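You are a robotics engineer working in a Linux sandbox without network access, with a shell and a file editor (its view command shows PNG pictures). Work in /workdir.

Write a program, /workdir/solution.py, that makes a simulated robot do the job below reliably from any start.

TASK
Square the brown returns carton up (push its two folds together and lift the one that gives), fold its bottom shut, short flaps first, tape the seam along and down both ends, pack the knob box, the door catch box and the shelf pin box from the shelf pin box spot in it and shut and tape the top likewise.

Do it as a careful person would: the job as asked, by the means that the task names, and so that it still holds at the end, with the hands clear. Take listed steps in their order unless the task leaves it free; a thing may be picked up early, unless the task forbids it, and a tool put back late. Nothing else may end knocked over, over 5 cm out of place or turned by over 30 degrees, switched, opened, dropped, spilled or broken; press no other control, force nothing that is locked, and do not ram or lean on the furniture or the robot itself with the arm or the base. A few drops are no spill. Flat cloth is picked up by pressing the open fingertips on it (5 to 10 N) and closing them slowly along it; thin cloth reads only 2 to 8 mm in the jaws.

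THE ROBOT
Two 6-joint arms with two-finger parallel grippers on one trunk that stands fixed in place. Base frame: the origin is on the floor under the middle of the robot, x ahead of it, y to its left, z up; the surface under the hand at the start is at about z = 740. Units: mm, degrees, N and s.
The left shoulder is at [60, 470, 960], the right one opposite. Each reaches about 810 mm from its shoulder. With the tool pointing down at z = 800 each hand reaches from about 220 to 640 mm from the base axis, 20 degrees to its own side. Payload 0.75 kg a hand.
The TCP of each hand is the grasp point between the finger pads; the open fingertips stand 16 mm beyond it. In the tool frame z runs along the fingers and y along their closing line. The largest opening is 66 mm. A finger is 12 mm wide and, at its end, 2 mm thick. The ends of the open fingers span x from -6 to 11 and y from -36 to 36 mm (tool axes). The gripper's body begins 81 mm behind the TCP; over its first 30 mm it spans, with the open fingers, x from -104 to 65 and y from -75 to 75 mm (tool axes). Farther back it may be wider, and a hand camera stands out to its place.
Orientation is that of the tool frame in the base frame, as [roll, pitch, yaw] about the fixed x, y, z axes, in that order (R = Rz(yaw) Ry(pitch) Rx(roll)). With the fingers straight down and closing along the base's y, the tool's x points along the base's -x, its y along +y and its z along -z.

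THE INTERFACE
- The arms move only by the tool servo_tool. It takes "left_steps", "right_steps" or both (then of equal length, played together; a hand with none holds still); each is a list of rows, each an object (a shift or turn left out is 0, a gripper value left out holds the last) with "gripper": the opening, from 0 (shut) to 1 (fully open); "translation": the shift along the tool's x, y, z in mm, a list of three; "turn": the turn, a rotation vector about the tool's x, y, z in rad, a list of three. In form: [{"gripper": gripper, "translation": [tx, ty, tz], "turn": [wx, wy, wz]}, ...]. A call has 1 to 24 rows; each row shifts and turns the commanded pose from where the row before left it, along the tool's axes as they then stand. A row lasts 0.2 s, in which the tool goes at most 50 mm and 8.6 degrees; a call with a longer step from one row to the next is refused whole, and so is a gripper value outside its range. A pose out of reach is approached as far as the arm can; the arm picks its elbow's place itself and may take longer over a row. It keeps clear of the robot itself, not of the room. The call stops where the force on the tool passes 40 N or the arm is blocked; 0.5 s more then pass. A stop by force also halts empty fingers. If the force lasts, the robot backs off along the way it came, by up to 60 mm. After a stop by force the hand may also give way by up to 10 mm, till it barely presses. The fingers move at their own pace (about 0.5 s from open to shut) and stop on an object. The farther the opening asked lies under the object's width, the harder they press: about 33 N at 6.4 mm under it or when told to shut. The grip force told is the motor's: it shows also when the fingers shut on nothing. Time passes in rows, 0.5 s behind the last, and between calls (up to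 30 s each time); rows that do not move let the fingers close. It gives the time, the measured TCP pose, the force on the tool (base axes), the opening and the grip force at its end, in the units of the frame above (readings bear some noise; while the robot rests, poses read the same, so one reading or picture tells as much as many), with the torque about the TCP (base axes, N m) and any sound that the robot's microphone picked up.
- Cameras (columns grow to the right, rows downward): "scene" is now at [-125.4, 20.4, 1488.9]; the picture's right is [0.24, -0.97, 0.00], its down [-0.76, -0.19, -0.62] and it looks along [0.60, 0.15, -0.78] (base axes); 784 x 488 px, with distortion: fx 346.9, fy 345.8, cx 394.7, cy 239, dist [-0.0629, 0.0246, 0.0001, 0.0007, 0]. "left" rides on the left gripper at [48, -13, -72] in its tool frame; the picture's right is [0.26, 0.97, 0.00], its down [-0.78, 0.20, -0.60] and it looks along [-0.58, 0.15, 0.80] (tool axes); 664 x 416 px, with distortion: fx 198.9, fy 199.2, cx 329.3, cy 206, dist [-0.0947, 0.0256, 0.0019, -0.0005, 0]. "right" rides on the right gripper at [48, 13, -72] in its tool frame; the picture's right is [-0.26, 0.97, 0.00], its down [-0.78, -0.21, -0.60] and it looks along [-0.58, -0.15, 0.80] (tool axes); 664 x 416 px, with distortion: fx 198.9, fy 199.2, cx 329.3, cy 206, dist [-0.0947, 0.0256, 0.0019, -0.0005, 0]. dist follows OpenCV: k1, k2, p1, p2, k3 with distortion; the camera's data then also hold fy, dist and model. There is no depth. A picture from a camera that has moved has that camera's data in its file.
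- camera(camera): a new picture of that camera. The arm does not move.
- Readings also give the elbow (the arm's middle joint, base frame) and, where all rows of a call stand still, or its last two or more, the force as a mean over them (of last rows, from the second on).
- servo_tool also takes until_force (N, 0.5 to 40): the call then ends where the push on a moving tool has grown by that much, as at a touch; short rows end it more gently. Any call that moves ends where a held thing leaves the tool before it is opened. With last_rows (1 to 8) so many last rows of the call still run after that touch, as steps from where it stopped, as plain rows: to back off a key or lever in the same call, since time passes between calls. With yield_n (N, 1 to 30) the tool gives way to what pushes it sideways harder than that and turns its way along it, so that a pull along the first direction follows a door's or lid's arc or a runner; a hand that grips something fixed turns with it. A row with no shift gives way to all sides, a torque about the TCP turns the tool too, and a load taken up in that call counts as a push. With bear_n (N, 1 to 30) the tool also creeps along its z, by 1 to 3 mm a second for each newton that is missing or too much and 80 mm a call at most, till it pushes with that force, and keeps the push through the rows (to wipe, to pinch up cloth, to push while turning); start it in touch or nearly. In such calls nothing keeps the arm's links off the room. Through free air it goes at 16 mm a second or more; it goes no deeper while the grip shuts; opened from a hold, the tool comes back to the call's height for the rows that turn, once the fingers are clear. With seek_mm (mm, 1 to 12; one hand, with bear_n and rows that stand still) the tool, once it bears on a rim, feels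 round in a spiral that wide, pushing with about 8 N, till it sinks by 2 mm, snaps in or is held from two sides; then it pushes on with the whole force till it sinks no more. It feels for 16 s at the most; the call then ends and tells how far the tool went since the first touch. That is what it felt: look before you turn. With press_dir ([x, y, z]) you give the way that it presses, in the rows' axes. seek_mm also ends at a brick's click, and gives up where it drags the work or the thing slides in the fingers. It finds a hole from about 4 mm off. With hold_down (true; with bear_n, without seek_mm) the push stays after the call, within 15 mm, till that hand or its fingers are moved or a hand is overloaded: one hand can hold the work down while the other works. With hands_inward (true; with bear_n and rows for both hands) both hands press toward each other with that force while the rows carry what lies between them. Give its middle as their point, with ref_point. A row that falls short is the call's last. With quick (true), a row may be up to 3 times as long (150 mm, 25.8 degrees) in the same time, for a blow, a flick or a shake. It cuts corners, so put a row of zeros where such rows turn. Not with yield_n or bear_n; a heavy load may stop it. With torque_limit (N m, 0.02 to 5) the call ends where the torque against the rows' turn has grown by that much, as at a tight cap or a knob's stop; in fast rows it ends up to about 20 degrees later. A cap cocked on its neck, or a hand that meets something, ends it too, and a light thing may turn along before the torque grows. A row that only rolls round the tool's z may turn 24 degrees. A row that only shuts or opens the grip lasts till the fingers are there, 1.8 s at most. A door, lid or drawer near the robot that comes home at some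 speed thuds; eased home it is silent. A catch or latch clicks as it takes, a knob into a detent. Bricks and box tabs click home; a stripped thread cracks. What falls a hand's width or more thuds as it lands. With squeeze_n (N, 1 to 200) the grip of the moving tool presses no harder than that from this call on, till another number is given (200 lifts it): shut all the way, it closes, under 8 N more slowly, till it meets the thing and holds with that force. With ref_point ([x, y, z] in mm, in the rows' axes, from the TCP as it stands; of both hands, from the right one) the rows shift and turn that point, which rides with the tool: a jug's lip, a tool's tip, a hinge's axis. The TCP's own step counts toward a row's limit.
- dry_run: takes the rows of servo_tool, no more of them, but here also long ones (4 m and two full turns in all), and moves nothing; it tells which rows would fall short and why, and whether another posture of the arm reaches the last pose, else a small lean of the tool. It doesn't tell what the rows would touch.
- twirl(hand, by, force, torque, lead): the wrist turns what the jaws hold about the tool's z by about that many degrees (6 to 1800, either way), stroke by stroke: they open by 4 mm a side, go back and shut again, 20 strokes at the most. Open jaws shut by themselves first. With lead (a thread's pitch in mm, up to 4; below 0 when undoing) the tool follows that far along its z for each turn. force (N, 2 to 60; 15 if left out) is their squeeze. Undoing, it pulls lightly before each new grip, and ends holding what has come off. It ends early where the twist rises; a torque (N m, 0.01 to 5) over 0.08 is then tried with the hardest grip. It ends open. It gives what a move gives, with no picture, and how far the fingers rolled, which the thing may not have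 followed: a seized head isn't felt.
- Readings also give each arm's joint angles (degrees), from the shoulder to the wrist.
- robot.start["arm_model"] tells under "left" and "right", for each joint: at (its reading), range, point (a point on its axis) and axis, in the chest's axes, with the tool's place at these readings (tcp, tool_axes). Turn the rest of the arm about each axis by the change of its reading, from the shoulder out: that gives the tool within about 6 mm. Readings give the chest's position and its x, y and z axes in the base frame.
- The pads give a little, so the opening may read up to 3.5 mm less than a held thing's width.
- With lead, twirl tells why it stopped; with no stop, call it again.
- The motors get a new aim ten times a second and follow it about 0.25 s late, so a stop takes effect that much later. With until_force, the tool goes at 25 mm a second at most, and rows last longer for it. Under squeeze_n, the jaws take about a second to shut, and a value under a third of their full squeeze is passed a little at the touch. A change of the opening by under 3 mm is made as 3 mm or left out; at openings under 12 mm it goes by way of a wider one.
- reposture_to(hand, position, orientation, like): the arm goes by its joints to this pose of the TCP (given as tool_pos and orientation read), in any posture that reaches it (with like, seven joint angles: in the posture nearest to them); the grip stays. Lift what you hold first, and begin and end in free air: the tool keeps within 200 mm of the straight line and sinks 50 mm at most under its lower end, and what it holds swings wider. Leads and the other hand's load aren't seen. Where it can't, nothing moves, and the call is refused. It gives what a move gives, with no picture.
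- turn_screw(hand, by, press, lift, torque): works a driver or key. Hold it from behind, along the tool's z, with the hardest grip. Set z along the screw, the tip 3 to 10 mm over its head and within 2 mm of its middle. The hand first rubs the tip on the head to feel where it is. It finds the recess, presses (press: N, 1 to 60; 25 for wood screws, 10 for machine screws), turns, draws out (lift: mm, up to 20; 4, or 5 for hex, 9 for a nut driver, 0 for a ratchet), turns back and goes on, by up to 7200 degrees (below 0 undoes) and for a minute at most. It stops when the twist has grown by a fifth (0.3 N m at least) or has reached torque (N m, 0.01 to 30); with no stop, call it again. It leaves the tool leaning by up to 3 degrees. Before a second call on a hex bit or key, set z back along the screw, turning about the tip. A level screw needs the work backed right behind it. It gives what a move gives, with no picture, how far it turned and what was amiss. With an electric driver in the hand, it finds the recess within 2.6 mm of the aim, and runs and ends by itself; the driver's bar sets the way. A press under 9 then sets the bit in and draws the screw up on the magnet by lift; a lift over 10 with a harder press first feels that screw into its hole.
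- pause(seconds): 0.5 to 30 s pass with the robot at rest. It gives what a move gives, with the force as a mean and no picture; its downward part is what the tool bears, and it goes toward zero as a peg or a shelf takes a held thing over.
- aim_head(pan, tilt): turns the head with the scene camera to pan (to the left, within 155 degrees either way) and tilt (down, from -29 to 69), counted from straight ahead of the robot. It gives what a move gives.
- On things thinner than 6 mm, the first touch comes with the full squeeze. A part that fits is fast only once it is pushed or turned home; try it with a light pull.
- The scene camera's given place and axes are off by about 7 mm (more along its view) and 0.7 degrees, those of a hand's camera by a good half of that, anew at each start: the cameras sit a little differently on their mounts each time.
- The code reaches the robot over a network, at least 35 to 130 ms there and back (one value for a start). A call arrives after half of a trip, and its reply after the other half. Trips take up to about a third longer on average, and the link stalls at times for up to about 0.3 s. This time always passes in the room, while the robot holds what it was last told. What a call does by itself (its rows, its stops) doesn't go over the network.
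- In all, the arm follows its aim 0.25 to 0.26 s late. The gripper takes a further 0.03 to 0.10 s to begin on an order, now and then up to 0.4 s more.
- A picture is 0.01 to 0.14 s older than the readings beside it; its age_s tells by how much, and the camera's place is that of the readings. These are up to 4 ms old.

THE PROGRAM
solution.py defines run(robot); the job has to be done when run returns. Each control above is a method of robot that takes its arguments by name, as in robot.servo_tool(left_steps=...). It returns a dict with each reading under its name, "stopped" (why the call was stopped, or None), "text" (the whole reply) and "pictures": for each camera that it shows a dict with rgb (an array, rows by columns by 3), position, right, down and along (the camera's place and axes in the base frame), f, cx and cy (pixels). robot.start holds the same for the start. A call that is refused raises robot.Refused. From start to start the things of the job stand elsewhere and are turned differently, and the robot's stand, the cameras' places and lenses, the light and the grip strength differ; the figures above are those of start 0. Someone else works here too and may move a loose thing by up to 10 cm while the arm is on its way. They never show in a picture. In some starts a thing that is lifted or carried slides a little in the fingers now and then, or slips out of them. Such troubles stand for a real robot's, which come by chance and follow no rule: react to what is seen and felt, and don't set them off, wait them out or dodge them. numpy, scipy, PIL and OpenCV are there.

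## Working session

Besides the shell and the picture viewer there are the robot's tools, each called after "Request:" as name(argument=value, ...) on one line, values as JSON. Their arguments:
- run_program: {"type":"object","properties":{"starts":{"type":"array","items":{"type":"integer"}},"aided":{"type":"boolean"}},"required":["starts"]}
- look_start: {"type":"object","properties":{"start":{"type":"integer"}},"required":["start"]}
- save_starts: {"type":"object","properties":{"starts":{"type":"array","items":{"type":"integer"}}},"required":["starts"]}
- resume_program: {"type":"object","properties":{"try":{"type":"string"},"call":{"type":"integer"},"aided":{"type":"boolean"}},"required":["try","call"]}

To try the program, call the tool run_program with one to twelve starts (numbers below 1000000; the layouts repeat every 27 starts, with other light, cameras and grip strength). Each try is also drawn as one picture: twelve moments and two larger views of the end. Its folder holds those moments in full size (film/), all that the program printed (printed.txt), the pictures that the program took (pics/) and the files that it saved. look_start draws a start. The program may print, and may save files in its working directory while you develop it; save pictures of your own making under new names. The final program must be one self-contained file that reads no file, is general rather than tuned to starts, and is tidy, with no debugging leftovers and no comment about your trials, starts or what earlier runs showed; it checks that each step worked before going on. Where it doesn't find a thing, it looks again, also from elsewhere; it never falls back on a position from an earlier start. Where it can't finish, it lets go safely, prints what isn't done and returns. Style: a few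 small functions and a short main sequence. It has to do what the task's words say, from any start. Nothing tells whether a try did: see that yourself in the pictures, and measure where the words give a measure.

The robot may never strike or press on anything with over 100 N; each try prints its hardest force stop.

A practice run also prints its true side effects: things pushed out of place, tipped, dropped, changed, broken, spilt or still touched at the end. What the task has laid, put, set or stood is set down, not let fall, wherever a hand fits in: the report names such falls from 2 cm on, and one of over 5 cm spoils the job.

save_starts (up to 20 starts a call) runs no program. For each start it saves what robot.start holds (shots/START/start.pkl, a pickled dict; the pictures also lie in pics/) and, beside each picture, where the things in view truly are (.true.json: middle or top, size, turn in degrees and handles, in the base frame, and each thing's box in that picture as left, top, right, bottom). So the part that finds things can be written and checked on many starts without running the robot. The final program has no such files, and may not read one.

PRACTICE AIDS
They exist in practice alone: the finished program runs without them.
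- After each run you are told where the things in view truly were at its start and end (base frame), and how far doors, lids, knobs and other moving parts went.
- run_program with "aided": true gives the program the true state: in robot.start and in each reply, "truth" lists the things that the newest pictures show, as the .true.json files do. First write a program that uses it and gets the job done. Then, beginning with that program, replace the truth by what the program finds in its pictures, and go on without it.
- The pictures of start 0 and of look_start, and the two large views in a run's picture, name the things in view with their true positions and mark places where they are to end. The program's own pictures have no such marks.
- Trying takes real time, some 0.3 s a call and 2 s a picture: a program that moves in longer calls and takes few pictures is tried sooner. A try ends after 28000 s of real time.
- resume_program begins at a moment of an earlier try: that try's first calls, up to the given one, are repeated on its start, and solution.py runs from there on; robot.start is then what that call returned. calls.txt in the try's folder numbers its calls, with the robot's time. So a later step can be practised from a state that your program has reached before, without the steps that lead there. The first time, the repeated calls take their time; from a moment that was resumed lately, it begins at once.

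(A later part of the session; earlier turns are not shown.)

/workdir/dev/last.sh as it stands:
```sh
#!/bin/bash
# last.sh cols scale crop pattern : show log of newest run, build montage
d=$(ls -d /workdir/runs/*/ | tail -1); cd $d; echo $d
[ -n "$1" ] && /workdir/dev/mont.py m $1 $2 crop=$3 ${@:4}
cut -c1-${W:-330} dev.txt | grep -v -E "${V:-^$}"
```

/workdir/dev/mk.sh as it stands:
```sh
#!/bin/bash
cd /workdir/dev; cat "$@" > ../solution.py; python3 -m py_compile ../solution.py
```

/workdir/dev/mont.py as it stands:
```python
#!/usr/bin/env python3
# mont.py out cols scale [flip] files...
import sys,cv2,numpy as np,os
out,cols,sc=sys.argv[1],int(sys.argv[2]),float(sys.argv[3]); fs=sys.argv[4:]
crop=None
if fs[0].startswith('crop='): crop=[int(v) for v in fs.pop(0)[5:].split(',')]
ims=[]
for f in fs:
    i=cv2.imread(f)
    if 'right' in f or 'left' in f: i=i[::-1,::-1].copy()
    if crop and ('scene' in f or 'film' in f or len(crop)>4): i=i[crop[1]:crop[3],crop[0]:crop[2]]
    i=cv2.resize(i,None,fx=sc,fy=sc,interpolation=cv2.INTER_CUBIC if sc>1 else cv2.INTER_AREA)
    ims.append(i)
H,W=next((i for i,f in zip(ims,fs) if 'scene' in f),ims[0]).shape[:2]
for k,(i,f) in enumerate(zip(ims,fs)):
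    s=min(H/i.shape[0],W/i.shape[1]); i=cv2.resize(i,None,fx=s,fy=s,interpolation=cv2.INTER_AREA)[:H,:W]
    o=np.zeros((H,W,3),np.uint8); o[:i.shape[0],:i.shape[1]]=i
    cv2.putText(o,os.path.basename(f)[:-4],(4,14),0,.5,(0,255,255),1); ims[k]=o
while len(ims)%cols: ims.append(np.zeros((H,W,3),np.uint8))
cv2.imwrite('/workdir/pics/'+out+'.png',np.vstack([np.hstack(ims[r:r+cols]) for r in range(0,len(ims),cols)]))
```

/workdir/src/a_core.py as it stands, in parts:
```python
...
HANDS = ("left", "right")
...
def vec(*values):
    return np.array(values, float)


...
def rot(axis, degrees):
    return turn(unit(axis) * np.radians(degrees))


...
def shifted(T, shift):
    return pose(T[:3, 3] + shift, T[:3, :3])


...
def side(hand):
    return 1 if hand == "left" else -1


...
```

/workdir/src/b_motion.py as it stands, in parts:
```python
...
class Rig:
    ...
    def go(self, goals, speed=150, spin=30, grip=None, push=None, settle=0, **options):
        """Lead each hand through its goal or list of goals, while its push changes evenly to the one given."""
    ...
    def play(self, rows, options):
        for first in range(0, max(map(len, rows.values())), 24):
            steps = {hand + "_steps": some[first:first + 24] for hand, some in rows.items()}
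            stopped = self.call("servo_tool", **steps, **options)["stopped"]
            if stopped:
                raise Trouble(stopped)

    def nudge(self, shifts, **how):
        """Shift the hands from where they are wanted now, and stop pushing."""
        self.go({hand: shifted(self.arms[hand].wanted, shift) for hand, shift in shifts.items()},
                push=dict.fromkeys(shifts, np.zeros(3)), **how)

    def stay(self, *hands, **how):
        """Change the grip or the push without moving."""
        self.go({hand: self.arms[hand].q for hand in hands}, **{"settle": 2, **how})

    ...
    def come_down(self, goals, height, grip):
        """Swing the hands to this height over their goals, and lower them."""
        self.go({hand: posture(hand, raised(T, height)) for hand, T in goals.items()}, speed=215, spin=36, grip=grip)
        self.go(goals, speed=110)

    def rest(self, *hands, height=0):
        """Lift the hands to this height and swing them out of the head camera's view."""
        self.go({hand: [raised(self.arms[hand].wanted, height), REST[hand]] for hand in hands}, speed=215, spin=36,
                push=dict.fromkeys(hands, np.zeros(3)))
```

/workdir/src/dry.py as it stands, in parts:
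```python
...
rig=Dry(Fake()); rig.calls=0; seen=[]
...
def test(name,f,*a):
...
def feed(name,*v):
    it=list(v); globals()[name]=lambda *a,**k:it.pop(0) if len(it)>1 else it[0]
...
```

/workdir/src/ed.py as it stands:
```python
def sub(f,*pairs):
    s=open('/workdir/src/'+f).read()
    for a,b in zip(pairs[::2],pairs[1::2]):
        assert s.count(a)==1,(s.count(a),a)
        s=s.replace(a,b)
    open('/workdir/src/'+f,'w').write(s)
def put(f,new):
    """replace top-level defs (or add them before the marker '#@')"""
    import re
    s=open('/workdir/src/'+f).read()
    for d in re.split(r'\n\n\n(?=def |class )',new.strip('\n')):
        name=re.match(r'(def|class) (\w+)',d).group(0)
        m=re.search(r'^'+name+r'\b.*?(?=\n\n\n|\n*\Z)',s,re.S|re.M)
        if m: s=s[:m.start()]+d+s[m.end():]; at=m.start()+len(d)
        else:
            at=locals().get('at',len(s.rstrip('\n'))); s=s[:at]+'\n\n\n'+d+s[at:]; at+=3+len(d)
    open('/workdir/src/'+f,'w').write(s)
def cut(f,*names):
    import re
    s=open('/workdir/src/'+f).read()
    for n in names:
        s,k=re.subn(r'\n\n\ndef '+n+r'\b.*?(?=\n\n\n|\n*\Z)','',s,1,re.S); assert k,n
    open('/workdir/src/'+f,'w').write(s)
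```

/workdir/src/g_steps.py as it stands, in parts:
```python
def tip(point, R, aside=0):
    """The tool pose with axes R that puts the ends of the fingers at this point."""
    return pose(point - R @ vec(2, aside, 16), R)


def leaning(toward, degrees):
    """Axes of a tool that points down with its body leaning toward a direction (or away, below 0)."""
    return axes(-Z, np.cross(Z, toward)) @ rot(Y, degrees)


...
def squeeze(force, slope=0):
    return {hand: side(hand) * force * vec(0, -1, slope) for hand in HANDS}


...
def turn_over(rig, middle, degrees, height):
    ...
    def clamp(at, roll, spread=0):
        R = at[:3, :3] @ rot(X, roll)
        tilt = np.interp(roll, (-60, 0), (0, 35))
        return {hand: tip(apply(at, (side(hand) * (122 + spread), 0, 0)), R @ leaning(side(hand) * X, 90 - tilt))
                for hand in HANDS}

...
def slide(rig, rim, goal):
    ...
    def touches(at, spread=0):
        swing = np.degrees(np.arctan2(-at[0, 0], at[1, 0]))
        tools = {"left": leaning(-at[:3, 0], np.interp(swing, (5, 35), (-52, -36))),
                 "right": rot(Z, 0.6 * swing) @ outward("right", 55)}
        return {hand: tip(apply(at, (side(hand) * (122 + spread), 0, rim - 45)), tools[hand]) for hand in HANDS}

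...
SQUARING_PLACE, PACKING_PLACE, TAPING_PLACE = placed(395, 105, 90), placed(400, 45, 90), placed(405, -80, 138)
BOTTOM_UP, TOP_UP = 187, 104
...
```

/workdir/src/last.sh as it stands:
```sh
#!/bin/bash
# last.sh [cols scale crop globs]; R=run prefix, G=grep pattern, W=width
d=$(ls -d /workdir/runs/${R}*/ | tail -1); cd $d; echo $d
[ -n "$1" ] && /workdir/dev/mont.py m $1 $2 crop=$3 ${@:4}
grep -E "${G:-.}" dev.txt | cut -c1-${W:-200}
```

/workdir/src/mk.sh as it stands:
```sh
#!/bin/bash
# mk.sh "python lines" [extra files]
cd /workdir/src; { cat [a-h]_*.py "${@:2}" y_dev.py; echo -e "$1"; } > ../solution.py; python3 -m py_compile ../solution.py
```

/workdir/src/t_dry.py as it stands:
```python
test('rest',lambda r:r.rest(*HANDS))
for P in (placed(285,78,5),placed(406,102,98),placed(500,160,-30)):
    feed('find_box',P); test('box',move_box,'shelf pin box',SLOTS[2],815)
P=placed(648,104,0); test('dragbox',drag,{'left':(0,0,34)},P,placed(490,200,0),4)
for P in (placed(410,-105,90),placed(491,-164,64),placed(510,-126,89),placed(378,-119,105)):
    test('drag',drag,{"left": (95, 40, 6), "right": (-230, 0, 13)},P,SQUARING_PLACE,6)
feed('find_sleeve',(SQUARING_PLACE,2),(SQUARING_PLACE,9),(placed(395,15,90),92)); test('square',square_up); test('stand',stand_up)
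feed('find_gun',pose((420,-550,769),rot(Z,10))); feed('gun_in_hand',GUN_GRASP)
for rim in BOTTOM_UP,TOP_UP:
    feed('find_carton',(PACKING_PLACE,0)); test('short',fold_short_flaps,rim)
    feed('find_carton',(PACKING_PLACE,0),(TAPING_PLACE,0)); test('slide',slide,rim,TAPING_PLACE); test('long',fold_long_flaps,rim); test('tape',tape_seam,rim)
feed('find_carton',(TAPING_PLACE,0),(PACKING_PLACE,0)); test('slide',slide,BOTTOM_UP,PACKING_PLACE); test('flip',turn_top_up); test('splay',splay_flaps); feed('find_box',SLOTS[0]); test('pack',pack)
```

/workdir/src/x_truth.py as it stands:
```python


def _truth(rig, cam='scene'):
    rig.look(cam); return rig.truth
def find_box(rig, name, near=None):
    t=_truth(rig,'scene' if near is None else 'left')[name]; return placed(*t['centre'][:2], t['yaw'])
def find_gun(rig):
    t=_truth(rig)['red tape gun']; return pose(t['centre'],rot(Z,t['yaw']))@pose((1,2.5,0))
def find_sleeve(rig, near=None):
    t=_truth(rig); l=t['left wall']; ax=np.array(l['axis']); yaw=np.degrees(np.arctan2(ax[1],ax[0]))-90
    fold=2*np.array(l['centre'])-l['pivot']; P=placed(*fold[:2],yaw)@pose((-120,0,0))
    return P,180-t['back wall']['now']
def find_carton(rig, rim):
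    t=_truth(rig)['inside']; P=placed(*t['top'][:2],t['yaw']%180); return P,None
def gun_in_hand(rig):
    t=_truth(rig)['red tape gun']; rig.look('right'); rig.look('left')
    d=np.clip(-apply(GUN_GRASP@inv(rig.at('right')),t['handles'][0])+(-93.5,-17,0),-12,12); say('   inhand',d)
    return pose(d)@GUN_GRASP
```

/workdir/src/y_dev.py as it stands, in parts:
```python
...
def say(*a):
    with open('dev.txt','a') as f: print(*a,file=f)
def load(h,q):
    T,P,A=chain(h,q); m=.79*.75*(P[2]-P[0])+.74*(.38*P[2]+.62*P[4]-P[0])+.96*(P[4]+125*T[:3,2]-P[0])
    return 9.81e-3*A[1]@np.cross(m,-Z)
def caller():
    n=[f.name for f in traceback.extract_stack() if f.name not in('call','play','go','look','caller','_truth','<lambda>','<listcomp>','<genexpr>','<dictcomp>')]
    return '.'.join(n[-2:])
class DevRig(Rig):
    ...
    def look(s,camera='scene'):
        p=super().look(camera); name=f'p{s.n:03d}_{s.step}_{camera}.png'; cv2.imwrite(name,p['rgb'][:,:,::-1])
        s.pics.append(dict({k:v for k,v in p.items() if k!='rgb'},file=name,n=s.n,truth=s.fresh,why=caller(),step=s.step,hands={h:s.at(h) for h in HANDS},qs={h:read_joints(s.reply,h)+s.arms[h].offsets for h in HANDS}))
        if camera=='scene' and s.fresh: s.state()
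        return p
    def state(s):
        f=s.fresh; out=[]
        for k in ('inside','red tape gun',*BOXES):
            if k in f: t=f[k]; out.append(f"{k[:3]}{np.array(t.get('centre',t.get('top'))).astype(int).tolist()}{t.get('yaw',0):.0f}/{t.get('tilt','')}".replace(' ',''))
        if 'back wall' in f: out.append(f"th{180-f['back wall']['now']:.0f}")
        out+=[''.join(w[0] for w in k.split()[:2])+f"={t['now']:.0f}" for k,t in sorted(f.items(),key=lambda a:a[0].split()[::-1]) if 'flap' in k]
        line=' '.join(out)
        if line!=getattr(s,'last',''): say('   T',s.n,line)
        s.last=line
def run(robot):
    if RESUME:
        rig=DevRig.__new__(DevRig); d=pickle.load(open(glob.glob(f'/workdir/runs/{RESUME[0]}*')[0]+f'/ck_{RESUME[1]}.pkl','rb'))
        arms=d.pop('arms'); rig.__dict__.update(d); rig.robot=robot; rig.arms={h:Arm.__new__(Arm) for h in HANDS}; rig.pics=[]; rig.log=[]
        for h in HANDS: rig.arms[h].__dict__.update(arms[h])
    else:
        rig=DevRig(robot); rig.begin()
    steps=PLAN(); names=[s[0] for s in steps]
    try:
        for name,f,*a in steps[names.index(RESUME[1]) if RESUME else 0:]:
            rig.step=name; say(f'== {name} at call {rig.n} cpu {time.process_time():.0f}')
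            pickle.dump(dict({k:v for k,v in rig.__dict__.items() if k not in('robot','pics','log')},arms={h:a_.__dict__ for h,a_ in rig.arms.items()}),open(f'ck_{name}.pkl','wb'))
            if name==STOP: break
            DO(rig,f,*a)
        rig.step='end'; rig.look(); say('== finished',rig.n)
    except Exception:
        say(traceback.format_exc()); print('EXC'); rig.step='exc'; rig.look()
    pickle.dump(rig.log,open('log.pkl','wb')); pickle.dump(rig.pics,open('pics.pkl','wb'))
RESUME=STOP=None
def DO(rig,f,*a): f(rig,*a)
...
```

```bash
cd /workdir/src; ./last.sh | sed -n '/== square/,$p' | grep -v -E "^#.* (come_down|rest)|\.(come_down|rest) " | sed 's/red\[.*she\[[^ ]* //' | cut -c1-150 | grep -v -E "^ +(File|\^|[a-z_]+[(. ])"
```

```text
== square at call 59 cpu 2
#63 t88 square_up.drag l p[366 -8 768] e[-2 -2 7] a0 F[-5 9 13] g0.0 q[57 43 87 0 25 -3] L9.3
#63 t88 square_up.drag r p[408 -336 770] e[-2 -1 1] a1 F[-1 -2 14] g0.0 q[22 22 124 -3 23 0] L6.4
#64 t90 drag.stay l p[366 -8 767] e[-1 -3 6] a1 F[-4 7 17] g0.0 q[57 43 87 0 24 -3] L9.3
#64 t90 drag.stay r p[408 -336 770] e[-1 -1 1] a1 F[-3 -2 22] g0.0 q[22 22 124 -2 23 0] L6.4
#65 t93 square_up.drag l p[356 196 766] e[2 -5 4] a1 F[6 -10 5] g0.0 q[43 26 117 1 27 -3] L6.9
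#65 t93 square_up.drag r p[397 -127 770] e[3 -1 1] a0 F[-5 -8 11] g0.0 q[46 36 97 -2 37 0] L8.3
   T 67 ins[356,99,828]-90/ red[420,-550,769]10/0 kno[369,351,759]91/0 doo[454,346,755]90/0 she[538,346,757]-90/0
#70 t103 square_up.open_sleeve l p[399 228 756] e[0 -1 0] a0 F[-6 5 4] g0.0 q[23 32 116 57 35 -30] L7.1
#70 t103 square_up.open_sleeve r p[409 -197 762] e[1 0 -1] a0 F[-7 -4 3] g0.0 q[29 32 110 41 32 -6] L7.5
#71 t104 open_sleeve.stay l p[401 228 755] e[2 -1 -1] a0 F[-4 11 7] g0.0 q[23 32 116 57 34 -29] L7.1
#71 t104 open_sleeve.stay r p[409 -197 762] e[2 1 -2] a0 F[-4 -11 3] g0.0 q[29 33 110 40 32 -6] L7.6
#72 t106 square_up.open_sleeve l p[402 228 756] e[3 -2 0] a1 F[1 7 4] g0.0 q[23 32 116 58 34 -31] L7.2
#72 t106 square_up.open_sleeve r p[408 -196 790] e[1 -1 -3] a1 F[1 -10 -6] g0.0 q[30 28 110 36 35 -1] L7.4
#73 t106 open_sleeve.stay l p[402 228 756] e[3 -2 0] a1 F[2 10 4] g0.0 q[23 32 116 58 34 -31] L7.2
#73 t106 open_sleeve.stay r p[407 -193 791] e[0 1 -2] a0 F[2 -10 -6] g0.0 q[30 28 110 37 35 -1] L7.4
   T 74 ins[358,99,828]-90/ th11 bb=0 fb=0 lb=0 rb=-0 bt=0 ft=0 lt=0
#75 t108 square_up.open_sleeve l p[399 223 756] e[0 -2 0] a0 F[-7 12 2] g0.0 q[23 32 116 59 35 -31] L7.2
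#75 t108 square_up.open_sleeve r p[407 -192 815] e[0 2 -1] a0 F[0 -10 -5] g0.0 q[30 25 109 34 38 2] L7.3
#76 t109 square_up.open_sleeve l p[400 217 756] e[0 -2 0] a0 F[-7 9 3] g0.0 q[24 33 116 61 35 -33] L7.2
#76 t109 square_up.open_sleeve r p[407 -186 842] e[0 1 -1] a0 F[0 -6 -5] g0.0 q[31 22 108 31 41 7] L7.3
#77 t110 square_up.open_sleeve l p[404 205 760] e[4 1 4] a1 F[-8 12 13] g0.0 q[24 33 115 65 36 -35] L7.3
#77 t110 square_up.open_sleeve r p[407 -173 877] e[1 2 -1] a1 F[0 -3 -6] g0.0 q[32 20 104 28 46 13] L7.3
#78 t111 square_up.open_sleeve l p[405 180 766] e[5 -6 11] a1 F[-5 4 14] g0.0 q[26 34 113 72 37 -39] L7.5
#78 t111 square_up.open_sleeve r p[407 -157 908] e[1 1 3] a0 F[1 -5 -2] g0.0 q[34 18 100 25 50 19] L7.3
#79 t112 square_up.open_sleeve l p[401 163 755] e[1 -3 1] a1 F[-7 5 3] g0.0 q[27 38 112 77 38 -43] L7.7
#79 t112 square_up.open_sleeve r p[405 -136 925] e[-1 3 3] a0 F[-7 -8 0] g0.0 q[37 18 96 23 52 23] L7.5
#80 t113 square_up.open_sleeve l p[400 141 756] e[-1 -2 2] a1 F[-6 7 4] g0.0 q[29 39 110 84 40 -48] L7.8
#80 t113 square_up.open_sleeve r p[405 -115 929] e[-1 4 1] a0 F[-7 -8 2] g0.0 q[39 20 92 22 53 27] L7.8
#81 t114 break_in_folds.lead r p[405 -114 929] e[0 4 1] a0 F[-6 -6 8] g0.0 q[39 20 92 22 53 27] L7.8
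#82 t115 break_in_folds.nudge l p[399 166 774] e[-1 -2 0] a0 F[7 -3 -7] g0.0 q[26 35 114 80 42 -46] L7.5
#83 t117 break_in_folds.nudge l p[400 316 895] e[0 -2 1] a0 F[0 -1 -7] g0.0 q[2 12 121 55 61 -35] L5.8
#84 t118 break_in_folds.lead r p[405 -86 926] e[0 3 1] a0 F[-6 -5 7] g0.0 q[42 24 87 21 54 30] L8.2
#85 t120 break_in_folds.lead r p[405 -58 918] e[0 2 1] a0 F[-6 -7 5] g0.0 q[44 28 82 20 54 34] L8.6
#86 t121 break_in_folds.lead r p[404 -31 906] e[0 3 1] a0 F[-7 -6 3] g0.0 q[47 32 77 19 54 37] L9.0
#87 t123 break_in_folds.lead r p[406 -6 889] e[2 3 1] a0 F[-2 -3 3] g0.0 q[48 37 72 19 53 39] L9.4
#88 t124 break_in_folds.lead r p[408 9 880] e[5 1 9] a1 F[-6 -10 8] g0.0 q[49 39 69 18 52 40] L9.7
#90 t136 break_in_folds.lead r p[404 -19 895] e[0 2 -2] a1 F[8 10 -1] g0.0 q[48 34 74 19 54 38] L9.2
#91 t137 break_in_folds.lead r p[403 -44 911] e[-2 2 -1] a0 F[9 10 0] g0.0 q[46 30 80 20 54 35] L8.8
#92 t139 break_in_folds.lead r p[403 -71 927] e[-1 1 -3] a0 F[8 8 -2] g0.0 q[43 25 84 20 55 33] L8.4
#93 t140 break_in_folds.lead r p[405 -103 932] e[0 0 -3] a0 F[10 8 -1] g0.0 q[40 22 89 22 55 29] L8.0
#94 t141 break_in_folds.lead r p[407 -133 933] e[1 1 -2] a0 F[10 7 -1] g0.0 q[37 18 94 23 54 25] L7.5
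#95 t144 break_in_folds.lead r p[406 -175 962] e[-1 -1 -3] a0 F[5 4 -2] g0.0 q[32 12 97 23 59 22] L6.9
   T 97 ins[355,2,828]-90/ lb=0 lt=0
== stand at call 97 cpu 2
#101 t156 stand_up.turn_over l p[404 140 826] e[2 2 -1] a0 F[-9 10 8] g65.5 q[21 50 111 110 84 -74] L7.8
#101 t156 stand_up.turn_over r p[405 -140 825] e[3 -2 -2] a0 F[-5 -9 8] g65.5 q[22 50 111 108 82 -71] L7.8
#102 t157 turn_over.stay l p[405 140 826] e[3 2 -1] a0 F[-5 18 7] g65.5 q[21 50 111 110 84 -74] L7.8
#102 t157 turn_over.stay r p[405 -140 825] e[3 -2 -2] a1 F[-4 -18 7] g65.2 q[22 50 111 108 82 -71] L7.8
#104 t163 stand_up.turn_over l p[396 172 899] e[-4 -9 2] a1 F[2 -1 3] g65.8 q[22 19 116 76 54 53] L6.7
#104 t163 stand_up.turn_over r p[394 -82 899] e[-6 9 2] a1 F[2 0 3] g66.1 q[34 24 107 77 44 64] L7.6
#105 t164 stand_up.turn_over l p[395 172 885] e[-5 -9 1] a1 F[2 0 4] g65.8 q[22 21 117 78 53 50] L6.8
#105 t164 stand_up.turn_over r p[393 -83 887] e[-7 9 3] a1 F[2 0 3] g66.1 q[34 25 108 79 43 61] L7.7
#106 t166 turn_over.nudge l p[400 208 885] e[0 -1 0] a1 F[8 -4 -5] g65.8 q[16 20 119 76 56 48] L6.5
#106 t166 turn_over.nudge r p[400 -118 883] e[0 1 -1] a0 F[7 6 -6] g66.1 q[30 24 111 78 46 59] L7.4
== short1 at call 107 cpu 2
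   T 108 ins[379,85,921]-60/ bb=-0 fb=0 lb=0 lt=0
#111 t177 bend_short_flaps.slide l p[316 197 896] e[2 -1 0] a0 F[-6 7 0] g0.0 q[41 -3 138 56 15 -73] L4.6
#111 t177 bend_short_flaps.slide r p[445 -35 886] e[0 -1 -3] a1 F[-9 -8 2] g0.0 q[33 43 74 60 62 76] L9.6
#112 t178 slide.stay l p[317 192 899] e[3 -6 3] a1 F[-4 5 1] g0.0 q[41 -3 138 57 15 -74] L4.6
#112 t178 slide.stay r p[437 -25 887] e[-7 9 -2] a1 F[-1 -2 2] g0.0 q[35 43 74 61 62 76] L9.6
#113 t181 bend_short_flaps.slide l p[398 173 895] e[-2 -6 2] a1 F[-8 2 2] g0.0 q[22 19 116 73 52 -124] L6.7
#113 t181 bend_short_flaps.slide r p[394 -85 889] e[-6 6 -1] a1 F[8 4 -4] g0.0 q[34 25 108 78 43 63] L7.6
#114 t182 slide.nudge l p[400 203 893] e[0 0 0] a0 F[8 -3 -4] g0.0 q[18 18 118 71 54 -126] L6.5
#114 t182 slide.nudge r p[399 -116 887] e[-1 0 -3] a0 F[8 6 -5] g0.0 q[30 23 111 78 45 60] L7.3
   T 116 ins[409,74,921]-38/ bb=-0 lb=0
Traceback (most recent call last):
<run_path>.Trouble: the right hand cannot reach [540. -35. 980.]
```

View /workdir/runs/039_start25/film.png

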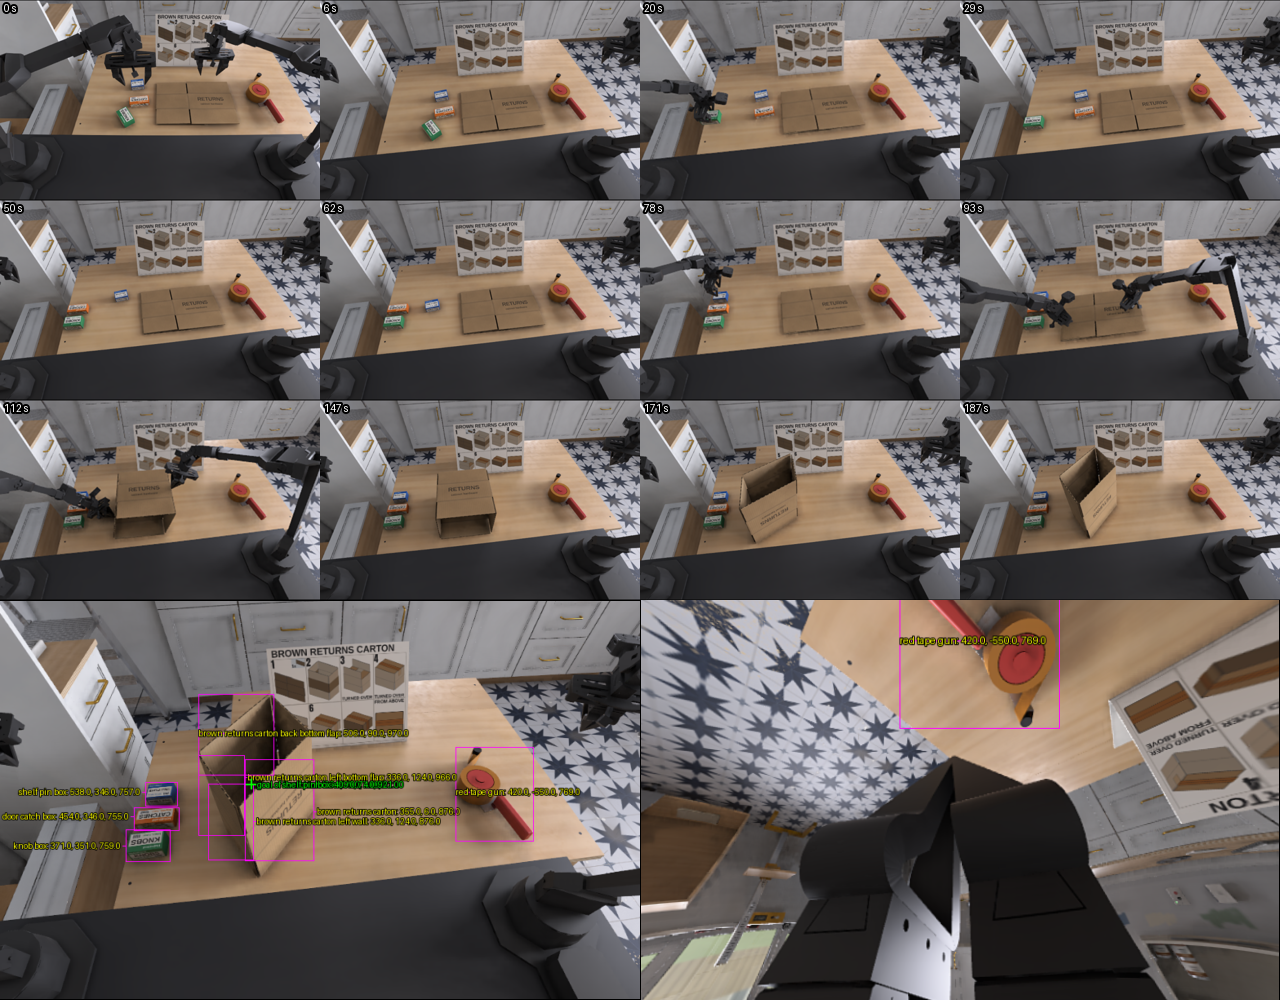

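```bash
cd /workdir/src && python3 - <<'E'
from ed import *
sub('y_dev.py','''    def state(s):''','''    def play(s,rows,options):
        n=FILM.get(caller().split('.')[-1])
        if not n: return super().play(rows,options)
        for i in range(0,max(map(len,rows.values())),n):
            super().play({h:r[i:i+n] for h,r in rows.items()},options)
            for c in FILM.get('cams',('scene',)): s.look(c)
    def state(s):''','RESUME=STOP=None','RESUME=STOP=None; FILM={}',
'''        if 'back wall' in f: out.append(f"th{180-f['back wall']['now']:.0f}")''','''        if 'left wall' in f: out.append(f"th{f['left wall']['now']:.0f}")''',
'''        line=' '.join(out)
        if line!=getattr(s,'last',''): say('   T',s.n,line)
        s.last=line''','''        line=' '.join(o for o in out if o not in getattr(s,'last',''))
        if line: say('   T',s.n,line)
        s.last=out''',"say(traceback.format_exc())","say('EXC',repr(sys.exc_info()[1]),[(x.name,x.lineno) for x in traceback.extract_tb(sys.exc_info()[2])])")
sub('x_truth.py',"return P,180-t['back wall']['now']","return P,l['now']")
E
./mk.sh "RESUME=('039','stand'); STOP='short1'; FILM={'turn_over':4}" x_truth.py
```

```text
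(no output)
```

Request:
resume_program(try="039_start25", call=97, aided=true)

```text
start 25: the program ran to its end; ended at 174 s after 25 calls; force stops 0; side effects: none; picture: runs/040_start25/film.png
truly, at the start (base frame, mm): knob box middle [308.0, 162.0, 759.0], turned 34.0 degrees; brown returns carton inside top [365.0, -105.0, 828.0], turned -90.0 degrees; door catch box middle [406.0, 102.0, 755.0], turned 98.0 degrees; shelf pin box middle [520.0, 120.0, 757.0], turned -81.0 degrees; brown returns carton back wall middle [410.0, -275.0, 752.0], turned to 178.0 degrees (shut 90.0, open 0.0); brown returns carton back bottom flap middle [316.0, -275.0, 752.0], turned to 0.0 degrees (shut 90.0, open 0.0); brown returns carton back top flap middle [504.0, -275.0, 752.0], turned to 0.0 degrees (shut 90.0, open 0.0); brown returns carton left wall middle [410.0, -70.0, 749.0], turned to 2.0 degrees (shut 90.0, open 0.0); brown returns carton front bottom flap middle [316.0, -105.0, 742.0], turned to 0.0 degrees (shut 90.0, open 0.0); brown returns carton front top flap middle [504.0, -105.0, 742.0], turned to 0.0 degrees (shut 90.0, open 0.0); brown returns carton left bottom flap middle [320.0, -70.0, 749.0], turned to 0.0 degrees (shut 90.0, open 0.0); brown returns carton left top flap middle [500.0, -70.0, 749.0], turned to 0.0 degrees (shut 90.0, open 0.0); red tape gun middle [420.0, -550.0, 769.0], turned 10.0 degrees; carton leaflet middle [780.0, -190.0, 873.0], turned -90.0 degrees
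truly, at the end (base frame, mm): brown returns carton middle [308.0, 40.0, 876.0], turned -60.0 degrees; knob box middle [371.0, 351.0, 759.0], turned 92.0 degrees; brown returns carton inside top [383.0, 83.0, 921.0], turned -60.0 degrees; door catch box middle [454.0, 346.0, 755.0], turned 90.0 degrees; shelf pin box middle [538.0, 346.0, 757.0], turned -90.0 degrees; red tape gun middle [420.0, -550.0, 769.0], turned 10.0 degrees; brown returns carton left bottom flap middle [335.0, 152.0, 966.0], turned to 0.3 degrees (shut 90.0, open 0.0); brown returns carton left wall middle [335.0, 152.0, 876.0], turned to 63.2 degrees (shut 90.0, open 0.0); brown returns carton left top flap middle [335.0, 152.0, 787.0], turned to 0.0 degrees (shut 90.0, open 0.0); brown returns carton front bottom flap middle [308.0, 40.0, 970.0], turned to 0.0 degrees (shut 90.0, open 0.0); brown returns carton back bottom flap middle [481.0, 51.0, 970.0], turned to -0.0 degrees (shut 90.0, open 0.0)
truly, parts that move: brown returns carton back wall turns from 90 (shut) to 0 (open) degrees: 178 at the start, 45 to 178 on the way, 116.8 at the end; brown returns carton back bottom flap turns from 90 (shut) to 0 (open) degrees: 0 at the start, 0 to 0 on the way, -0 at the end; brown returns carton back top flap turns from 90 (shut) to 0 (open) degrees: 0 at the start, -0.1 to 1.3 on the way, 1.2 at the end; brown returns carton left wall turns from 90 (shut) to 0 (open) degrees: 2 at the start, 2 to 135 on the way, 63.2 at the end; brown returns carton front bottom flap turns from 90 (shut) to 0 (open) degrees: 0 at the start, 0 to 0 on the way, 0 at the end; brown returns carton front top flap turns from 90 (shut) to 0 (open) degrees: 0 at the start, -1 to 1.3 on the way, -1 at the end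; brown returns carton left bottom flap turns from 90 (shut) to 0 (open) degrees: 0 at the start, 0 to 0.3 on the way, 0.3 at the end; brown returns carton left top flap turns from 90 (shut) to 0 (open) degrees: 0 at the start, 0 to 0 on the way, 0 at the end
```

```bash
cd /workdir/src; W=120 ./last.sh 5 1 130,90,410,350 'p1*scene.png'
```

```text
/workdir/runs/040_start25/
== stand at call 97 cpu 1
   T 98 th86
#99 t152 turn_over.come_down l p[400 166 958] e[-2 0 -2] a0 F[3 0 4] g65.8 q[17 26 119 104 82 -59] L6.9
#99 t152 turn_over.come_down r p[401 -165 958] e[-1 1 -2] a0 F[2 1 3] g66.1 q[18 26 119 102 79 -55] L6.8
#100 t154 turn_over.come_down l p[401 164 827] e[-1 -2 0] a0 F[-6 2 6] g65.8 q[17 49 113 106 86 -76] L7.6
#100 t154 turn_over.come_down r p[401 -165 826] e[-1 1 -1] a0 F[-6 -1 6] g66.1 q[18 49 114 104 84 -72] L7.5
#101 t156 stand_up.turn_over l p[404 140 826] e[2 2 -1] a0 F[-7 9 6] g65.8 q[21 50 111 110 84 -75] L7.8
#101 t156 stand_up.turn_over r p[404 -140 826] e[2 -2 -1] a1 F[-6 -8 7] g66.1 q[22 49 112 108 82 -71] L7.8
   T 102 ins[357,0,829]-90/ th90 bb=0 fb=0 rb=-0 bt=0 ft=0 rt=-0
#103 t157 turn_over.stay l p[406 140 826] e[4 2 -1] a0 F[-4 18 6] g65.8 q[21 50 111 110 84 -75] L7.8
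#103 t157 turn_over.stay r p[405 -139 826] e[3 -1 -1] a1 F[-7 -18 7] g66.1 q[22 49 111 108 82 -71] L7.8
#104 t158 stand_up.turn_over l p[403 139 882] e[3 -42 -14] a95 F[7 12 -7] g65.8 q[21 40 115 110 82 -69] L7.5
#104 t158 stand_up.turn_over r p[402 -140 881] e[2 -48 -16] a94 F[7 -11 -9] g65.8 q[22 40 116 108 80 -65] L7.5
   T 105 ins[356,-1,884]-90/
#106 t160 stand_up.turn_over l p[402 144 912] e[2 -38 16] a86 F[7 8 -8] g65.8 q[20 34 116 108 81 -55] L7.4
#106 t160 stand_up.turn_over r p[404 -135 910] e[4 -44 14] a86 F[-3 -15 -3] g65.8 q[22 35 116 107 78 -51] L7.4
   T 107 ins[357,3,922]-89/
#108 t161 stand_up.turn_over l p[403 154 912] e[3 -27 15] a69 F[7 8 -8] g65.8 q[19 34 117 107 82 -36] L7.3
#108 t161 stand_up.turn_over r p[405 -125 912] e[5 -34 15] a68 F[-6 -16 3] g65.8 q[24 35 115 109 77 -31] L7.5
   T 109 ins[364,14,936]-89/
#110 t162 stand_up.turn_over l p[401 165 914] e[1 -16 17] a46 F[7 12 -8] g65.8 q[19 26 125 110 70 -15] L6.7
#110 t162 stand_up.turn_over r p[404 -117 913] e[4 -25 17] a45 F[8 -10 -8] g65.8 q[27 27 120 114 63 -10] L7.2
   T 111 ins[376,24,946]-89/
#112 t164 stand_up.turn_over l p[396 165 921] e[-4 -17 25] a24 F[-1 3 -5] g65.8 q[21 18 124 98 57 17] L6.4
#112 t164 stand_up.turn_over r p[394 -94 921] e[-6 -3 24] a24 F[0 -2 -5] g66.1 q[32 21 117 103 47 23] L7.1
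   T 113 ins[379,71,921]-63/ th65 bb=-0 rb=0 bt=-0 ft=1
#114 t166 stand_up.turn_over l p[395 172 925] e[-5 -9 28] a1 F[-3 1 -5] g65.8 q[22 15 116 73 55 58] L6.5
#114 t166 stand_up.turn_over r p[394 -82 926] e[-6 9 30] a1 F[-7 -5 1] g66.1 q[34 21 106 73 45 70] L7.5
   T 115 ins[380,82,921]-60/ th63
#116 t167 stand_up.turn_over l p[396 173 898] e[-4 -9 2] a1 F[2 1 4] g65.8 q[21 19 116 76 54 53] L6.7
#116 t167 stand_up.turn_over r p[394 -82 900] e[-6 9 3] a1 F[2 1 3] g66.1 q[34 24 107 77 44 65] L7.6
   T 117 ins[383,83,921]-60/ bt=1 ft=-1
#118 t168 stand_up.turn_over l p[397 173 886] e[-3 -9 2] a1 F[2 2 3] g65.8 q[21 21 117 77 54 50] L6.8
#118 t168 stand_up.turn_over r p[394 -82 887] e[-6 9 2] a1 F[2 1 4] g66.1 q[34 26 108 79 43 62] L7.7
#120 t169 turn_over.nudge l p[400 207 885] e[0 -2 0] a0 F[7 -4 -5] g65.8 q[16 19 119 75 56 48] L6.5
#120 t169 turn_over.nudge r p[399 -119 883] e[-1 1 -2] a0 F[7 5 -5] g66.1 q[30 24 111 78 46 59] L7.3
#121 t174 turn_over.rest l p[371 469 1077] e[0 -1 4] a0 F[1 0 -6] g65.8 q[0 -22 112 0 72 -3] L3.3
#121 t174 turn_over.rest r p[339 -600 1076] e[-3 1 3] a0 F[6 -3 3] g66.1 q[-24 -23 112 -2 69 1] L3.2
== short1 at call 121 cpu 1
   T 122 red[420,-550,769]10/0
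== finished 122
```

View /workdir/pics/m.png

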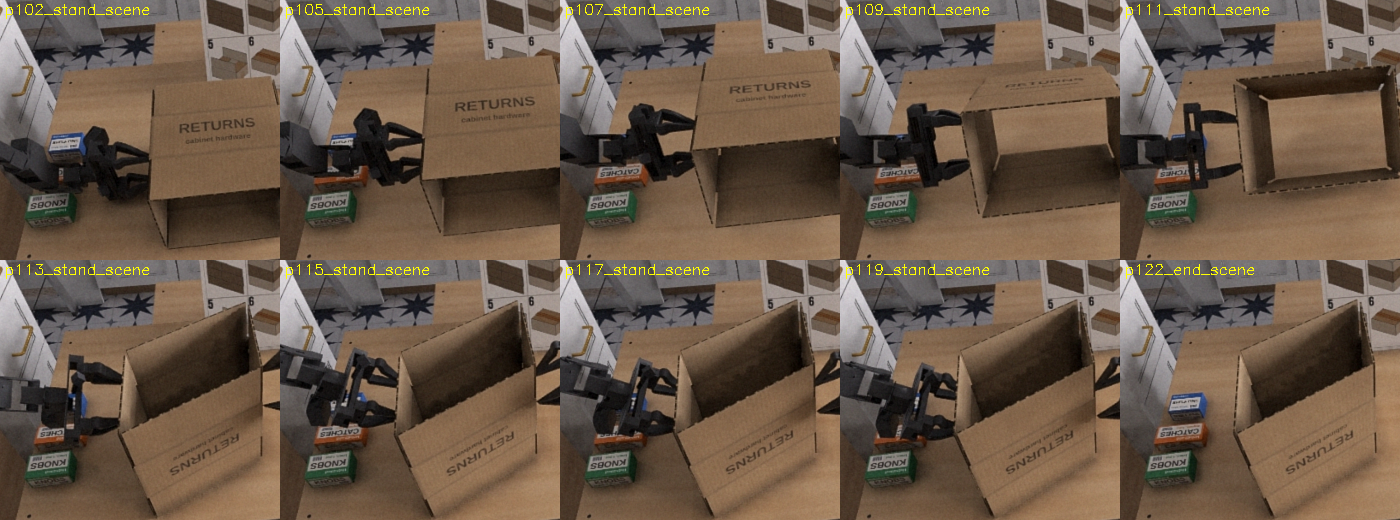

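```bash
cd /workdir/runs; python3 - <<'E'
import pickle,glob
for run in ('015','025','027'):
    d=glob.glob(run+'*')[0]; P=pickle.load(open(d+'/pics.pkl','rb')); o=[]
    for p in P:
        t=p['truth']; a=t['left wall']['now'] if 'left wall' in t else 180-t['back wall']['now'] if 'back wall' in t else None
        if a is not None: o.append(f"{p['file'].split('_')[1]}@{p['reply']['t']:.0f}={a:.1f}")
    print(run,' '.join(o))
E
grep -E "clamp|turn|#8[0-9]" 027*/dev.txt | cut -c1-130 | head -16
```

```text
015 s@56=2.0 th20@68=19.8 th30@69=27.5 th45@70=43.2 th60@72=59.7 th75@73=75.3 th90@74=90.2 rel@76=22.3 rel5@82=22.3
025 s@74=90.2 one@78=88.7 top@96=135.0 rest@106=93.7 rest2@126=93.7
027 s@126=93.7 clamp@135=90.0 turned@142=85.7 free@144=86.0 pre@146=86.0 f60@149=86.0 f80@150=86.7 f100@151=87.7 f120@152=87.7 f135@153=87.7 f150@154=87.7 rel@171=87.7
#80 t133.4  l p[390 154 827] e[ 1.4  0.1 -1.3] a[-0.   0.1  0.1] F[-6  2  6] g65.5 q[ 20  49 115 109  86 -77]
#80 t133.4  r p[ 389 -123  827] e[ 0.8 -0.6 -1. ] a[ 0.1  0.1 -0.1] F[-5 -4  6] g65.8 q[ 24  49 112 112  81 -73]
#81 t134.6  l p[390 153 827] e[ 1.6 -0.5 -1.5] a[-0.   0.2  0.2] F[-4 14  7] g65.5 q[ 20  49 115 109  86 -77]
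#81 t134.6  r p[ 390 -122  827] e[ 1.7  0.1 -1.8] a[ 0.   0.2 -0.3] F[ -4 -15   6] g65.5 q[ 24  49 112 112  81 -73]
   T clamp left [389, 135, 829] 90.0  right[387, -109, 829] 90.0  back [388, 13, 915] 90.0  bb=0 fb=0 lb=0 rb=0 bt=0 lt=0 rt=0
#83 t136.1 turn l p[387 138 876] e[-1.8  0.1 -3.9] a[ 0.1  0.6 -0.2] F[ 7  7 -9] g65.5 q[ 22  40 118 110  83 -66]
#83 t136.1 turn r p[ 388 -138  876] e[-0.6  0.3 -3.7] a[0.  0.5 0.1] F[ 6 -6 -8] g65.8 q[ 22  40 117 109  80 -63]
#84 t137.6 turn l p[386 137 912] e[-2.2 -1.2 -2.3] a[ 0.2  0.4 -0.3] F[ 6  6 -8] g65.5 q[ 22  33 119 110  81 -37]
#84 t137.6 turn r p[ 389 -138  911] e[ 0.3 -0.4 -3.4] a[-0.1  0.5 -0.1] F[ 6 -7 -9] g65.8 q[ 22  34 119 108  78 -33]
#85 t139.4 turn l p[385 137 911] e[-2.6 -1.4 -1.8] a[ 0.3 -0.1 -0.3] F[ 6  7 -8] g65.5 q[ 22  33 119 110  81  -7]
#85 t139.4 turn r p[ 387 -139  910] e[-0.  -0.9 -3.4] a[-0.2  0.4 -0.2] F[ 6 -7 -7] g65.8 q[ 22  34 119 108  78  -4]
#86 t141.2 turn l p[386 137 893] e[-0.8 -1.2 -0.1] a[-0.2 -0.2 -0.4] F[-6 15  4] g65.8 q[ 22  37 118 110  82  20]
#86 t141.2 turn r p[ 389 -139  893] e[ 2.2 -1.3 -0.2] a[-0.  -0.1 -0.3] F[ -6 -16   3] g65.8 q[ 22  37 118 109  79  24]
#87 t142.1 turn l p[386 136 881] e[-0.7 -1.9  5.9] a[-0.6  0.2 -0.4] F[-8 16  9] g65.8 q[ 22  39 118 111  83  19]
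#87 t142.1 turn r p[ 388 -140  875] e[ 1.6 -1.9  0.5] a[ 0.  -0.2 -0.5] F[ -5 -17   5] g65.8 q[ 22  40 118 109  80  21]
   T turned insid[391, 3, 925] (-87.0, None)  left [384, 117, 876] 85.7  right[398, -126, 884] 85.7  back [478, -5, 880] 94.3  bb=
```

```bash
cd /workdir/src && python3 - <<'E'
from ed import *
sub('g_steps.py','(-60, 0), (0, 35))','(-60, 0), (0, 25)) if height < 120 else 0','(122 + spread), 0, 0)','(124 + spread), 0, 0)','(122 + spread), 0, rim','(126 + spread), 0, rim')
E
./mk.sh "RESUME=('039','stand'); STOP='flip'" x_truth.py
```

```text
(no output)
```

Request:
resume_program(try="039_start25", call=97, aided=true)

```text
start 25: the program ran to its end; ended at 249 s after 43 calls; force stops 0; side effects: none; picture: runs/041_start25/film.png
truly, at the start (base frame, mm): knob box middle [308.0, 162.0, 759.0], turned 34.0 degrees; brown returns carton inside top [365.0, -105.0, 828.0], turned -90.0 degrees; door catch box middle [406.0, 102.0, 755.0], turned 98.0 degrees; shelf pin box middle [520.0, 120.0, 757.0], turned -81.0 degrees; brown returns carton back wall middle [410.0, -275.0, 752.0], turned to 178.0 degrees (shut 90.0, open 0.0); brown returns carton back bottom flap middle [316.0, -275.0, 752.0], turned to 0.0 degrees (shut 90.0, open 0.0); brown returns carton back top flap middle [504.0, -275.0, 752.0], turned to 0.0 degrees (shut 90.0, open 0.0); brown returns carton left wall middle [410.0, -70.0, 749.0], turned to 2.0 degrees (shut 90.0, open 0.0); brown returns carton front bottom flap middle [316.0, -105.0, 742.0], turned to 0.0 degrees (shut 90.0, open 0.0); brown returns carton front top flap middle [504.0, -105.0, 742.0], turned to 0.0 degrees (shut 90.0, open 0.0); brown returns carton left bottom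 flap middle [320.0, -70.0, 749.0], turned to 0.0 degrees (shut 90.0, open 0.0); brown returns carton left top flap middle [500.0, -70.0, 749.0], turned to 0.0 degrees (shut 90.0, open 0.0); red tape gun middle [420.0, -550.0, 769.0], turned 10.0 degrees; carton leaflet middle [780.0, -190.0, 873.0], turned -90.0 degrees
truly, at the end (base frame, mm): brown returns carton middle [372.0, -112.0, 876.0], turned -45.0 degrees; knob box middle [370.0, 380.0, 759.0], turned 92.0 degrees; brown returns carton inside top [433.0, -51.0, 921.0], turned -45.0 degrees; door catch box middle [454.0, 346.0, 755.0], turned 90.0 degrees; shelf pin box middle [538.0, 346.0, 757.0], turned -90.0 degrees; red tape gun middle [420.0, -550.0, 769.0], turned 10.0 degrees
truly, parts that move: brown returns carton back wall turns from 90 (shut) to 0 (open) degrees: 178 at the start, 87.8 to 178 on the way, 88 at the end; brown returns carton back bottom flap turns from 90 (shut) to 0 (open) degrees: 0 at the start, 0 to 0 on the way, 0 at the end; brown returns carton back top flap turns from 90 (shut) to 0 (open) degrees: 0 at the start, 0 to 0 on the way, 0 at the end; brown returns carton left wall turns from 90 (shut) to 0 (open) degrees: 2 at the start, 2 to 92.2 on the way, 92 at the end; brown returns carton front bottom flap turns from 90 (shut) to 0 (open) degrees: 0 at the start, 0 to 0 on the way, 0 at the end; brown returns carton front top flap turns from 90 (shut) to 0 (open) degrees: 0 at the start, 0 to 0.9 on the way, 0.9 at the end; brown returns carton left bottom flap turns from 90 (shut) to 0 (open) degrees: 0 at the start, 0 to 125 on the way, 75.2 at the end; brown returns carton left top flap turns from 90 (shut) to 0 (open) degrees: 0 at the start, 0 to 0 on the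 way, -0 at the end
EXC
```

```bash
cd /workdir/src; W=130 G='==|  T |!!|EXC|slide |roll |inhand' ./last.sh
```

```text
/workdir/runs/041_start25/
== stand at call 97 cpu 0
   T 98 th86
== short1 at call 107 cpu 1
   T 108 ins[400,44,921]-90/ kno[370,380,759]92/0 th90 fb=0 lt=-0
== long1 at call 115 cpu 1
   T 116 ins[399,42,921]-90/ th91 lb=75
#119 t207 fold_long_flaps.slide l p[403 180 891] e[4 1 -2] a1 F[-7 8 3] g0.0 q[21 19 116 72 51 -123] L6.7
#119 t207 fold_long_flaps.slide r p[402 -99 888] e[3 0 -1] a0 F[-4 -8 3] g0.0 q[32 24 109 78 44 62] L7.6
#121 t212 fold_long_flaps.slide l p[307 9 897] e[1 0 1] a0 F[-8 13 1] g0.0 q[68 21 102 -34 29 48] L7.8
#121 t212 fold_long_flaps.slide r p[505 -176 888] e[0 1 -1] a0 F[-8 -7 1] g0.0 q[17 49 62 51 87 66] L9.6
   T 124 ins[434,-52,921]-45/
#127 t225 fold_long_flaps.slide l p[340 43 896] e[1 0 0] a0 F[-7 10 0] g0.0 q[60 18 106 -24 24 31] L7.5
#127 t225 fold_long_flaps.slide r p[528 -154 882] e[-1 0 -7] a1 F[20 4 -4] g0.0 q[18 55 51 52 87 72] L10.2
#129 t228 fold_long_flaps.slide l p[307 8 897] e[1 -1 1] a0 F[-7 14 1] g0.0 q[67 21 102 -32 29 47] L7.8
#129 t228 fold_long_flaps.slide r p[504 -177 883] e[-1 -1 -6] a1 F[18 0 -3] g0.0 q[17 49 63 51 86 66] L9.6
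   T 132 ins[433,-51,921]-45/
#135 t240 fold_long_flaps.slide l p[339 44 895] e[1 0 -1] a0 F[-7 10 0] g0.0 q[60 18 107 -24 24 32] L7.4
#135 t240 fold_long_flaps.slide r p[527 -153 883] e[-1 0 -6] a0 F[18 4 -3] g0.0 q[18 55 51 52 87 72] L10.2
#137 t244 fold_long_flaps.slide l p[306 9 897] e[0 0 0] a0 F[-8 14 1] g0.0 q[68 21 102 -33 29 48] L7.8
#137 t244 fold_long_flaps.slide r p[503 -176 884] e[-2 1 -6] a1 F[19 0 -4] g0.0 q[17 49 63 51 86 66] L9.6
EXC Trouble('the carton does not stay where it is put') [('run', 744), ('DO', 750), ('fold_long_flaps', 554), ('slide', 516)]
```

```bash
cd /workdir/src && cat > z1.py <<'E'


def fric(rig):
    def trial(tag,tool,grip,lat,z,f=6):
        P=find_carton(rig,BOTTOM_UP)[0]; d=-30 if P[0,3]>385 else 30
        T=lambda out,dx=0:{h:shifted(P@tip(vec(side(h)*(125+out),lat,z),tool(h)),dx*X) for h in HANDS}
        rig.come_down(T(25),950,grip=grip); rig.go(T(0),speed=40); rig.stay(*HANDS,push=squeeze(f)); A=find_carton(rig,0)[0]
        rig.go(T(0,d),speed=40,settle=2); B=find_carton(rig,0)[0]; say('RES',tag,d,(B-A)[:2,3])
        rig.nudge({h:22*side(h)*Y for h in HANDS}); rig.rest(*HANDS,height=960)
    L=lambda a:lambda h:leaning(side(h)*X,a)
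    trial('shut90',L(90),0,0,150); trial('shut80',L(80),0,0,150); trial('shut70',L(70),0,0,150)
    trial('shut55off',L(55),0,55,142)
    trial('open90',L(90),1,0,150); trial('open65',L(65),1,0,150)
    trial('roll55',lambda h:leaning(side(h)*X,55)@rot(Z,90*side(h)),0,0,142)
    trial('shut55 14N',L(55),0,0,142,14)
E
./mk.sh "RESUME=('041','long1')\ndef PLAN(): return [('long1',fric)]" x_truth.py z1.py; cat > t1.py <<'E'
rig.rest(*HANDS); feed('find_carton',(PACKING_PLACE,0)); test('f',fric)
E
./dry.py t1.py
```

```text
f c56: 
```

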